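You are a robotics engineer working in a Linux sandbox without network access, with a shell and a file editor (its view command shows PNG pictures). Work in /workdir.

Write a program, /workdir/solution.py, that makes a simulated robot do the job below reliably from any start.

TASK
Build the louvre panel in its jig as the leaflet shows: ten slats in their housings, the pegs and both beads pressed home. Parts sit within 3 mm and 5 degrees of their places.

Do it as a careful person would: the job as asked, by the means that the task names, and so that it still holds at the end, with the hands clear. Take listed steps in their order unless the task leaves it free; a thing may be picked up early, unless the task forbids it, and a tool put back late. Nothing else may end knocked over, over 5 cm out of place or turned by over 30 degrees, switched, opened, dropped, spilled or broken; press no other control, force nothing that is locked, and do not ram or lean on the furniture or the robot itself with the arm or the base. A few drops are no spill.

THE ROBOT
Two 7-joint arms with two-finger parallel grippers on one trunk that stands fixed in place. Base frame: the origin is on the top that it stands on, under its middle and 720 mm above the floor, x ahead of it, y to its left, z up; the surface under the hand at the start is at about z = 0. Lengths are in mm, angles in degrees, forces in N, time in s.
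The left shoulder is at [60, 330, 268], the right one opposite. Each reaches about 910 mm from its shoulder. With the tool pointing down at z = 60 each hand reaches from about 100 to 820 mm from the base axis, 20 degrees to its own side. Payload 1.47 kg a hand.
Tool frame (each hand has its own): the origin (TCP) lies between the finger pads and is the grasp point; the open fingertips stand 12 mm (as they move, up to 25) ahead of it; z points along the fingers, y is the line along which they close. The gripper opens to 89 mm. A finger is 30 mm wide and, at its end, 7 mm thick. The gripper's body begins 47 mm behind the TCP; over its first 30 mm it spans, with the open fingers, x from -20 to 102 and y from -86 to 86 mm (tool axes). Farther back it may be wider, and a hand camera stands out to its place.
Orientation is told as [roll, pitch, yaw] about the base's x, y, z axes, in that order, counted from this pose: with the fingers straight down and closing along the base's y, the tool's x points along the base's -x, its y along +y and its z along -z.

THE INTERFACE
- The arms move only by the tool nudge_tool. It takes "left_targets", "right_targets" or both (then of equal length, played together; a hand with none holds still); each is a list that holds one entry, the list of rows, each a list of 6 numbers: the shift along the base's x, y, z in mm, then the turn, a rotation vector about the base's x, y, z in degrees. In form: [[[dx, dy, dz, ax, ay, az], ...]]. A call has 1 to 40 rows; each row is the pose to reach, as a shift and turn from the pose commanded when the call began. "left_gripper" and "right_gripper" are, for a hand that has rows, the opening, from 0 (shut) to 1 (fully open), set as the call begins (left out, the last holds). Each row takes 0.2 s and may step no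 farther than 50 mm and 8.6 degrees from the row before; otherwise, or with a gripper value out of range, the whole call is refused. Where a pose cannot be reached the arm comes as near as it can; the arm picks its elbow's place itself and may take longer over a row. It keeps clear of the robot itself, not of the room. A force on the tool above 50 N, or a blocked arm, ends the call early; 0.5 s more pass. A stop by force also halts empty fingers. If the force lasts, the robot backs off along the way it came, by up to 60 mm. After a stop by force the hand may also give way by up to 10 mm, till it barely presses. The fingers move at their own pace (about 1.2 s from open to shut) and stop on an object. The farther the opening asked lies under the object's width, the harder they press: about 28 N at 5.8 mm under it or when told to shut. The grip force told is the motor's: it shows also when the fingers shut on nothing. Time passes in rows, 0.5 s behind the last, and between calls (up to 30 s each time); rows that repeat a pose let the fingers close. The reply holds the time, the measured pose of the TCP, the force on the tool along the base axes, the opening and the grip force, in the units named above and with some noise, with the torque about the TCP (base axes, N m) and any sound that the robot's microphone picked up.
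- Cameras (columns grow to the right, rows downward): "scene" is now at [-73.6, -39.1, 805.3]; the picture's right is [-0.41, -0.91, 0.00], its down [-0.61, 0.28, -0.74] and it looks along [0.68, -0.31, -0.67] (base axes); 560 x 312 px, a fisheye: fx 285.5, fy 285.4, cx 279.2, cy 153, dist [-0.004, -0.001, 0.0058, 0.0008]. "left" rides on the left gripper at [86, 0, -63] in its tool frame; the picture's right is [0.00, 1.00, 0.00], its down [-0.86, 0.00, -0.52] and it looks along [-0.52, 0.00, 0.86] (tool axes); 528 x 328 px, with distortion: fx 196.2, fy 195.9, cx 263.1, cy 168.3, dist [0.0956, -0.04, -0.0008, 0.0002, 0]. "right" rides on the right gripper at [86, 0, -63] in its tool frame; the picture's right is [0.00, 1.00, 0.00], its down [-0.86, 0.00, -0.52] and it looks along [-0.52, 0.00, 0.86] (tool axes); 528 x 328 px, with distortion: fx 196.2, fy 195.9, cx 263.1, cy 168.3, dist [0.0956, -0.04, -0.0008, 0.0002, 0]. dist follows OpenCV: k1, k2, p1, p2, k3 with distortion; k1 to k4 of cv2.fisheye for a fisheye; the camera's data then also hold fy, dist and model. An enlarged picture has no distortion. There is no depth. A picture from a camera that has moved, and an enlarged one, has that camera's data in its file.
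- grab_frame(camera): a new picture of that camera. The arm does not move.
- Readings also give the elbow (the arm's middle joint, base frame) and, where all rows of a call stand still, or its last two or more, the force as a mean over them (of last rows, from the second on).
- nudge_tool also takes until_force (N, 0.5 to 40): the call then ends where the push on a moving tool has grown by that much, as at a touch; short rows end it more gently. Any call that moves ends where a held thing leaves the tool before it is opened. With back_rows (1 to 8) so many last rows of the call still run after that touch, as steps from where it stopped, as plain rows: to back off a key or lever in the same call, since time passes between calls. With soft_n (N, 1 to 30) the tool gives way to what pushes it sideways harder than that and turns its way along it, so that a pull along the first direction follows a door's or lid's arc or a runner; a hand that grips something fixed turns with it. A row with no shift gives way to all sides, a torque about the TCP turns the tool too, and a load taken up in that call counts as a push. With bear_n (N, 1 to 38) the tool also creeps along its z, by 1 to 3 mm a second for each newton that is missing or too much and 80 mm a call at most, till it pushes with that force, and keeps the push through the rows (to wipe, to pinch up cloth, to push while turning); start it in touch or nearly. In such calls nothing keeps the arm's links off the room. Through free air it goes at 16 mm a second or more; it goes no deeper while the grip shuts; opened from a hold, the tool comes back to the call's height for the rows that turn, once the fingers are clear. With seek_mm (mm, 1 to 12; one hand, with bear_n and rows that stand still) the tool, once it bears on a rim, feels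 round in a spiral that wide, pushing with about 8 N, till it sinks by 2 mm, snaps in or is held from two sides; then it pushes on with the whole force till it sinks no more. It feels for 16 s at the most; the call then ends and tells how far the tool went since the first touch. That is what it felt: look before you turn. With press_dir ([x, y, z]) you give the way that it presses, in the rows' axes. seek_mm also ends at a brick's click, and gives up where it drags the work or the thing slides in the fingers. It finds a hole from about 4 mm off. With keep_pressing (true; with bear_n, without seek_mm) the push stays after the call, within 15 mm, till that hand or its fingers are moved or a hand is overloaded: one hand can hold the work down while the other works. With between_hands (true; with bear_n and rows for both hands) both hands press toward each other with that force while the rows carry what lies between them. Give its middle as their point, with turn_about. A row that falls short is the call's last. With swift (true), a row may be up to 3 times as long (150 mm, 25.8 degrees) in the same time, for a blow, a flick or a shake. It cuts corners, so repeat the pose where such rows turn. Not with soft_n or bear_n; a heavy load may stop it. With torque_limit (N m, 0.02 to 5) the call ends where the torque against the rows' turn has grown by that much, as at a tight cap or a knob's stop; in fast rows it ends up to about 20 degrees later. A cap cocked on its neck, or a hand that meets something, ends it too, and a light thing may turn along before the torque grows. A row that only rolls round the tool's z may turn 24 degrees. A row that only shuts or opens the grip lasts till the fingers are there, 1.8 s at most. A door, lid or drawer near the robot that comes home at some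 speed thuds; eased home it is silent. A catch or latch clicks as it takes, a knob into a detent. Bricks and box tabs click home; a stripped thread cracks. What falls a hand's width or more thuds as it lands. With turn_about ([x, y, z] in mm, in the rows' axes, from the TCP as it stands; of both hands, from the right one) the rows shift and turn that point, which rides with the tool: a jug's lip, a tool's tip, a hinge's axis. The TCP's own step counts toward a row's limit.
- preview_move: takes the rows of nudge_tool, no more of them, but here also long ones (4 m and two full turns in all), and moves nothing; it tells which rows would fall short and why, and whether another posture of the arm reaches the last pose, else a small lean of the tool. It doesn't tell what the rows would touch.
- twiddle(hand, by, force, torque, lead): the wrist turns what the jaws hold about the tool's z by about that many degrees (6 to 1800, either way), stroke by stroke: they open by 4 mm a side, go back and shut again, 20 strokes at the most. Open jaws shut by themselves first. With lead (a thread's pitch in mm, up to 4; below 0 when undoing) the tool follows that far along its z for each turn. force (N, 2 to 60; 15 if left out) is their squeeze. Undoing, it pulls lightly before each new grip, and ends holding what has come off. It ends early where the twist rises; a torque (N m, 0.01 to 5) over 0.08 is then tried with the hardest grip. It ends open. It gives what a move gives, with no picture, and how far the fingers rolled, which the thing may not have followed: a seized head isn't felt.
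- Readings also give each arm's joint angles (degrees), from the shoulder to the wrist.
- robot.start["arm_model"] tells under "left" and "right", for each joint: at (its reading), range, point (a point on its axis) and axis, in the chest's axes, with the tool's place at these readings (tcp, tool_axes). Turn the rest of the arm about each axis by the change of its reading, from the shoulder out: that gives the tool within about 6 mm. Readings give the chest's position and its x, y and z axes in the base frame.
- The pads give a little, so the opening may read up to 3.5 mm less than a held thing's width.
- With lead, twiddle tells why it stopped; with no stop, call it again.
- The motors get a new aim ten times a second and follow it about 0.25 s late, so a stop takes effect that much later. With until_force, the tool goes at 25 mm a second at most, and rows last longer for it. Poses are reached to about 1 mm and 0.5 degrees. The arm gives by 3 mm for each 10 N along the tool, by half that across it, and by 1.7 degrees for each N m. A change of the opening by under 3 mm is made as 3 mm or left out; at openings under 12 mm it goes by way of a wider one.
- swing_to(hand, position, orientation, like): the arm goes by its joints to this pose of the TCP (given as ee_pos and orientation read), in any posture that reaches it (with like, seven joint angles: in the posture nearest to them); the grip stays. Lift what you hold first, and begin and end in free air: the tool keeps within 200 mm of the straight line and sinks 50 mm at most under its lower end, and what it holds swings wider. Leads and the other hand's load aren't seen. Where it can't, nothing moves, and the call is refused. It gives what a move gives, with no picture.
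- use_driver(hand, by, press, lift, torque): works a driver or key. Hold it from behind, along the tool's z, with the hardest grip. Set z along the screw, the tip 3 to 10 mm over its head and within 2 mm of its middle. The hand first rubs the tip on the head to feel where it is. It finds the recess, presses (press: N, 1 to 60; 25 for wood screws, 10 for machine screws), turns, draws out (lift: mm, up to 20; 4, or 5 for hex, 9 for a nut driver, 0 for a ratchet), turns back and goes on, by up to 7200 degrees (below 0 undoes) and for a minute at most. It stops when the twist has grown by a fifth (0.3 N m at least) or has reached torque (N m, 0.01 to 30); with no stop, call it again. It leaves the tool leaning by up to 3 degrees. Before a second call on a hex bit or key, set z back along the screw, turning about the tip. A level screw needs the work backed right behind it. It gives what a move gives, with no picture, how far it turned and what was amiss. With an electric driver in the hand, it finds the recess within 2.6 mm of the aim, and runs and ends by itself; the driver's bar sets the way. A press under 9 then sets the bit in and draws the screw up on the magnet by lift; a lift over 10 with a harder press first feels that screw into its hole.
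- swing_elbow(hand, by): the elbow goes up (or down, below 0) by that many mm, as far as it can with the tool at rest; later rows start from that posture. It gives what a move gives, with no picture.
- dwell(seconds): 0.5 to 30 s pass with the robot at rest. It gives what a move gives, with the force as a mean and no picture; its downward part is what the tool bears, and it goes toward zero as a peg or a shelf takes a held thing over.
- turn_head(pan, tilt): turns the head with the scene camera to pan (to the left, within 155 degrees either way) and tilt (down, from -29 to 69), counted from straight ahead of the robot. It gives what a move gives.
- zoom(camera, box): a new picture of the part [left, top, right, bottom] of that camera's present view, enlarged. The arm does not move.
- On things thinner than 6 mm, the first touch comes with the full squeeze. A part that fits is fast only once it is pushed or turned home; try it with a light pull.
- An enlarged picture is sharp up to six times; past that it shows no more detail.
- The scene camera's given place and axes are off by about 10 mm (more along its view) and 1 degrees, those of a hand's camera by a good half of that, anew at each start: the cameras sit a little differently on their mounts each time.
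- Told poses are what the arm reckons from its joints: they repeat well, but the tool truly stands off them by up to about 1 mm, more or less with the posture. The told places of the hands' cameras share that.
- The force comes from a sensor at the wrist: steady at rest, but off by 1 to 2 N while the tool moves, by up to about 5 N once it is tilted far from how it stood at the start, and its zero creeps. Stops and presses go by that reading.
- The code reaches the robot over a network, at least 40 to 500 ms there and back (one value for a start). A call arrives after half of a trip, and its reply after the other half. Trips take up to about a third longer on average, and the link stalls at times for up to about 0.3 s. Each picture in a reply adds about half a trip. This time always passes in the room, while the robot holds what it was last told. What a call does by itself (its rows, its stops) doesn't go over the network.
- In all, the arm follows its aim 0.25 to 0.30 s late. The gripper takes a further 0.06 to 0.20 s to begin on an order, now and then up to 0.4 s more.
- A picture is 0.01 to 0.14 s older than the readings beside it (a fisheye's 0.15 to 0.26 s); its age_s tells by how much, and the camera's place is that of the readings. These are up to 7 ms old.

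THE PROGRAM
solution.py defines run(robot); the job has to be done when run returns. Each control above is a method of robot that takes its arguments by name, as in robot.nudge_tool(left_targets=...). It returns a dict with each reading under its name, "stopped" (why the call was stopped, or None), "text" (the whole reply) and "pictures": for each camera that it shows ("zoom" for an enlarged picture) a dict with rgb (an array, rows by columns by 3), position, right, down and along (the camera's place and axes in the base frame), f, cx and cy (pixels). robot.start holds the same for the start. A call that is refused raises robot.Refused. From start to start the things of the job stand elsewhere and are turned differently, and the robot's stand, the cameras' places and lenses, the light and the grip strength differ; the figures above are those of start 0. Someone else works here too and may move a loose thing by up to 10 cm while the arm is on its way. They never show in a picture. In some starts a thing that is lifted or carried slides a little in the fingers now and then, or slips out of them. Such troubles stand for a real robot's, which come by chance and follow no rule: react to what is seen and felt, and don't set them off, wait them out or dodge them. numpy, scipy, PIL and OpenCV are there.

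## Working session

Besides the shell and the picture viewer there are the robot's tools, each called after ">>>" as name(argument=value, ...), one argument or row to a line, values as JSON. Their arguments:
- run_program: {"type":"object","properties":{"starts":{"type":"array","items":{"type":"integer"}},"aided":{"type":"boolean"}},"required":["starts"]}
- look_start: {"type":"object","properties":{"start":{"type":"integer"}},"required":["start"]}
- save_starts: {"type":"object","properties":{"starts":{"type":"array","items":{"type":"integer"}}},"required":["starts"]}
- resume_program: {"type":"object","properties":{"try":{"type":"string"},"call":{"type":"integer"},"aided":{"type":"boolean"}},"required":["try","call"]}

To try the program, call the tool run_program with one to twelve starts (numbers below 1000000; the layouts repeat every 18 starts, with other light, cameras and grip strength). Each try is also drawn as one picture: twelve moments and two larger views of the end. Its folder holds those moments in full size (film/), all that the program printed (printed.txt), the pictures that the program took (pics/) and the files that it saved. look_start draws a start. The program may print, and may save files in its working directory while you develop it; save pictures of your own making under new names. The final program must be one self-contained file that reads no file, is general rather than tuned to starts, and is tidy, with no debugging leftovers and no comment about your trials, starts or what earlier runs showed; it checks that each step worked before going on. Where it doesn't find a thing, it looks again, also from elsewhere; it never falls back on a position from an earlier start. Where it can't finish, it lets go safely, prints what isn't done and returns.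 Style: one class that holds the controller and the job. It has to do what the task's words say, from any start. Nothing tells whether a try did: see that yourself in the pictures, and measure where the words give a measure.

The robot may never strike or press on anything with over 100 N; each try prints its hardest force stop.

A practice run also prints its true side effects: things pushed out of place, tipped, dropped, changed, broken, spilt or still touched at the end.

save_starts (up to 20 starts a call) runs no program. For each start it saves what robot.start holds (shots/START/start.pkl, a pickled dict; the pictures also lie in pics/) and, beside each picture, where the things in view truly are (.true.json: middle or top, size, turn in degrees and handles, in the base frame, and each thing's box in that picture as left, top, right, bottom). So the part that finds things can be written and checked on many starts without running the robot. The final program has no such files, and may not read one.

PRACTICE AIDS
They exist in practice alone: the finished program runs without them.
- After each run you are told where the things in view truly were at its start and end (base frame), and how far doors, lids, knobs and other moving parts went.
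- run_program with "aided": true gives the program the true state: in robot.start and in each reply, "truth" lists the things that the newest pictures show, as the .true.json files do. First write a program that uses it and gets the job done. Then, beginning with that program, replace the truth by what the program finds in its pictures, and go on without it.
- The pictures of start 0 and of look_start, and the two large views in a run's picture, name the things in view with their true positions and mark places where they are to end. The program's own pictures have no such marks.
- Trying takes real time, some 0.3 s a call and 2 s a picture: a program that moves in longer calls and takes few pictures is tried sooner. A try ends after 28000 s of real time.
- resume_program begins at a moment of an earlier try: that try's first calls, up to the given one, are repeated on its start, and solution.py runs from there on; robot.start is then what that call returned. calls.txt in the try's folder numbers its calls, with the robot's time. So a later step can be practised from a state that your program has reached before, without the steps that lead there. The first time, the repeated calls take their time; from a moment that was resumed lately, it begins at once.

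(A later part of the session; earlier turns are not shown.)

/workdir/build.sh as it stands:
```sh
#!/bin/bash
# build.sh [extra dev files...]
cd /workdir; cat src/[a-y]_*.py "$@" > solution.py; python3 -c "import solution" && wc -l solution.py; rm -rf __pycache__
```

View /workdir/pics/ends.png

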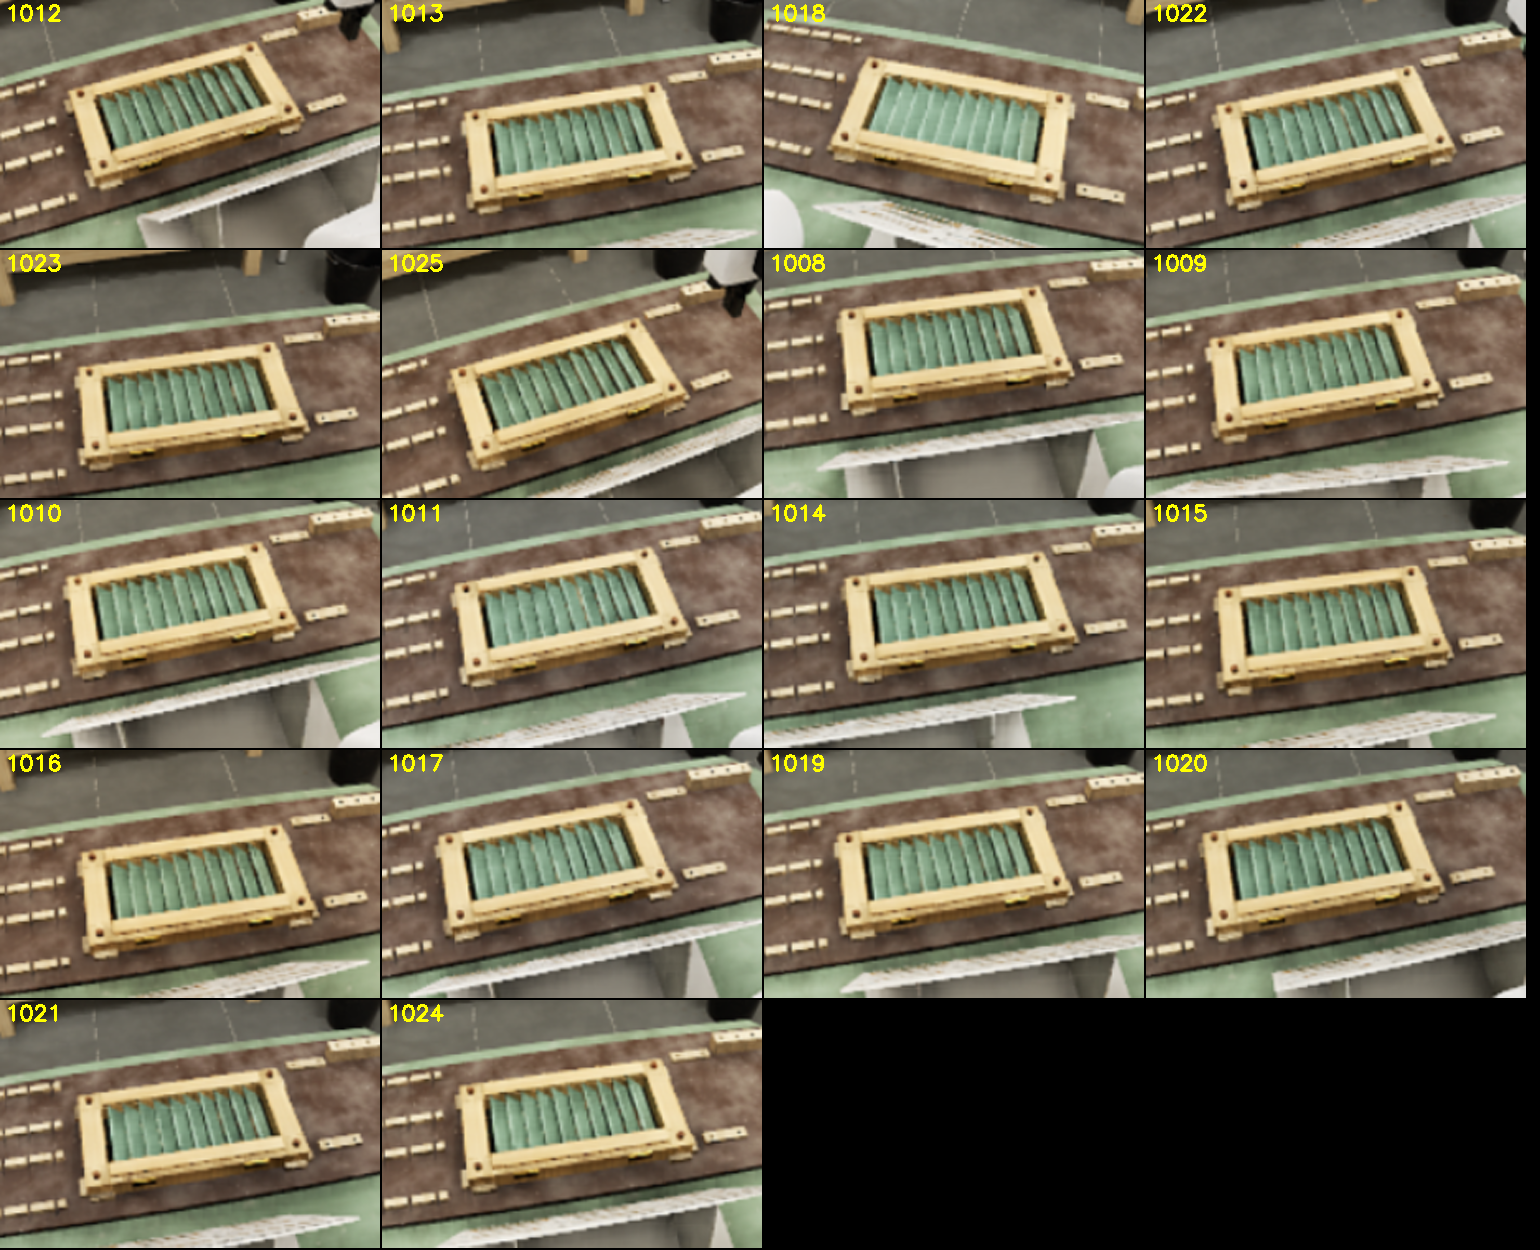

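>>> resume_program(
  try="057_start1019",
  call=560,
  aided=true,
)

```text
start 1019: the program ran to its end; ended at 1104 s after 48 calls; force stops 0; side effects: none; picture: runs/058_start1019/film.png
truly, at the start (base frame, mm): closing stile middle [660.0, -127.0, 32.0], turned 90.0 degrees; louvre rail middle [454.0, -614.0, 23.0], turned -85.0 degrees; louvre rail middle [467.0, -480.0, 32.0], turned 90.0 degrees; louvre slat middle [607.0, 118.0, 33.0], turned 90.0 degrees; louvre slat middle [607.0, 165.0, 33.0], turned 90.0 degrees; louvre slat middle [607.0, 212.0, 33.0], turned 90.0 degrees; louvre slat middle [607.0, 259.0, 33.0], turned 90.0 degrees; louvre slat middle [607.0, 306.0, 33.0], turned 90.0 degrees; louvre slat middle [437.0, 118.0, 33.0], turned 90.0 degrees; louvre slat middle [437.0, 165.0, 33.0], turned 90.0 degrees; louvre slat middle [437.0, 212.0, 33.0], turned 90.0 degrees; louvre slat middle [437.0, 259.0, 33.0], turned 90.0 degrees; louvre slat middle [437.0, 306.0, 33.0], turned 90.0 degrees; cover bead middle [522.0, -417.0, 26.0], turned -180.0 degrees; oak peg middle [637.0, -567.0, 39.0], turned 90.0 degrees; oak peg middle [637.0, -531.0, 39.0], turned 90.0 degrees
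truly, at the end (base frame, mm): closing stile middle [579.0, -127.0, 32.0], turned 90.0 degrees; louvre rail middle [497.0, -296.0, 32.0], turned -90.0 degrees; louvre rail middle [497.0, 44.0, 32.0], turned 90.0 degrees; louvre slat middle [497.0, -30.0, 32.0], turned 90.0 degrees; louvre slat middle [497.0, -86.0, 32.0], turned 90.0 degrees; louvre slat middle [497.0, -142.0, 32.0], turned 90.0 degrees; louvre slat middle [497.0, -198.0, 32.0], turned 90.0 degrees; louvre slat middle [497.0, -254.0, 32.0], turned 90.0 degrees; louvre slat middle [497.0, -2.0, 32.0], turned 90.0 degrees; louvre slat middle [497.0, -58.0, 32.0], turned 90.0 degrees; louvre slat middle [497.0, -114.0, 32.0], turned 90.0 degrees; louvre slat middle [496.0, -170.0, 32.0], turned 90.0 degrees; louvre slat middle [496.0, -226.0, 32.0], turned 90.0 degrees; cover bead middle [420.0, -127.0, 50.0], turned -90.0 degrees; oak peg middle [415.0, -297.0, 39.0], turned 105.0 degrees; oak peg middle [579.0, -297.0, 39.0], turned 99.0 degrees
above its place, mm: rail +0.1; rail +0.0; peg 1 +0.1; peg 2 +0.1; peg 3 +0.4; peg 4 -0.1; bead 1 +0.0; bead 1 +0.2; bead 2 +0.1; bead 2 +0.3
```

```bash
cd /workdir; ./build.sh; md5sum solution.py runs/057_start1024/solution.py runs/051_start1012/solution.py; grep -c "^class " solution.py; grep -n "open(\|pickle\|truth\|_say\|import " solution.py; cat runs/05[127]_*/printed.txt | sed 's/^[a-z 0-9]*: //; s/the [a-z]* slipped/a part slipped/' | sort | uniq -c; grep -l slipped runs/05[127]_*/printed.txt | wc -l
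```

```text
1621 solution.py
b33820ecc9a605ddc94b432a2b0176bd  solution.py
b33820ecc9a605ddc94b432a2b0176bd  runs/057_start1024/solution.py
b33820ecc9a605ddc94b432a2b0176bd  runs/051_start1012/solution.py
1
8:from contextlib import suppress
9:from itertools import product
10:from types import SimpleNamespace as Record
12:import cv2
13:import numpy as np
14:from numpy.linalg import inv, norm
15:from scipy.spatial.transform import Rotation
     18 The panel is built.
     11 a part slipped out of the fingers
      1 it did not snap in
      3 it does not go in
      1 no slat can be taken
      2 the rail is not where it was
      1 the slat does not sit in the fingers as it should
7
```

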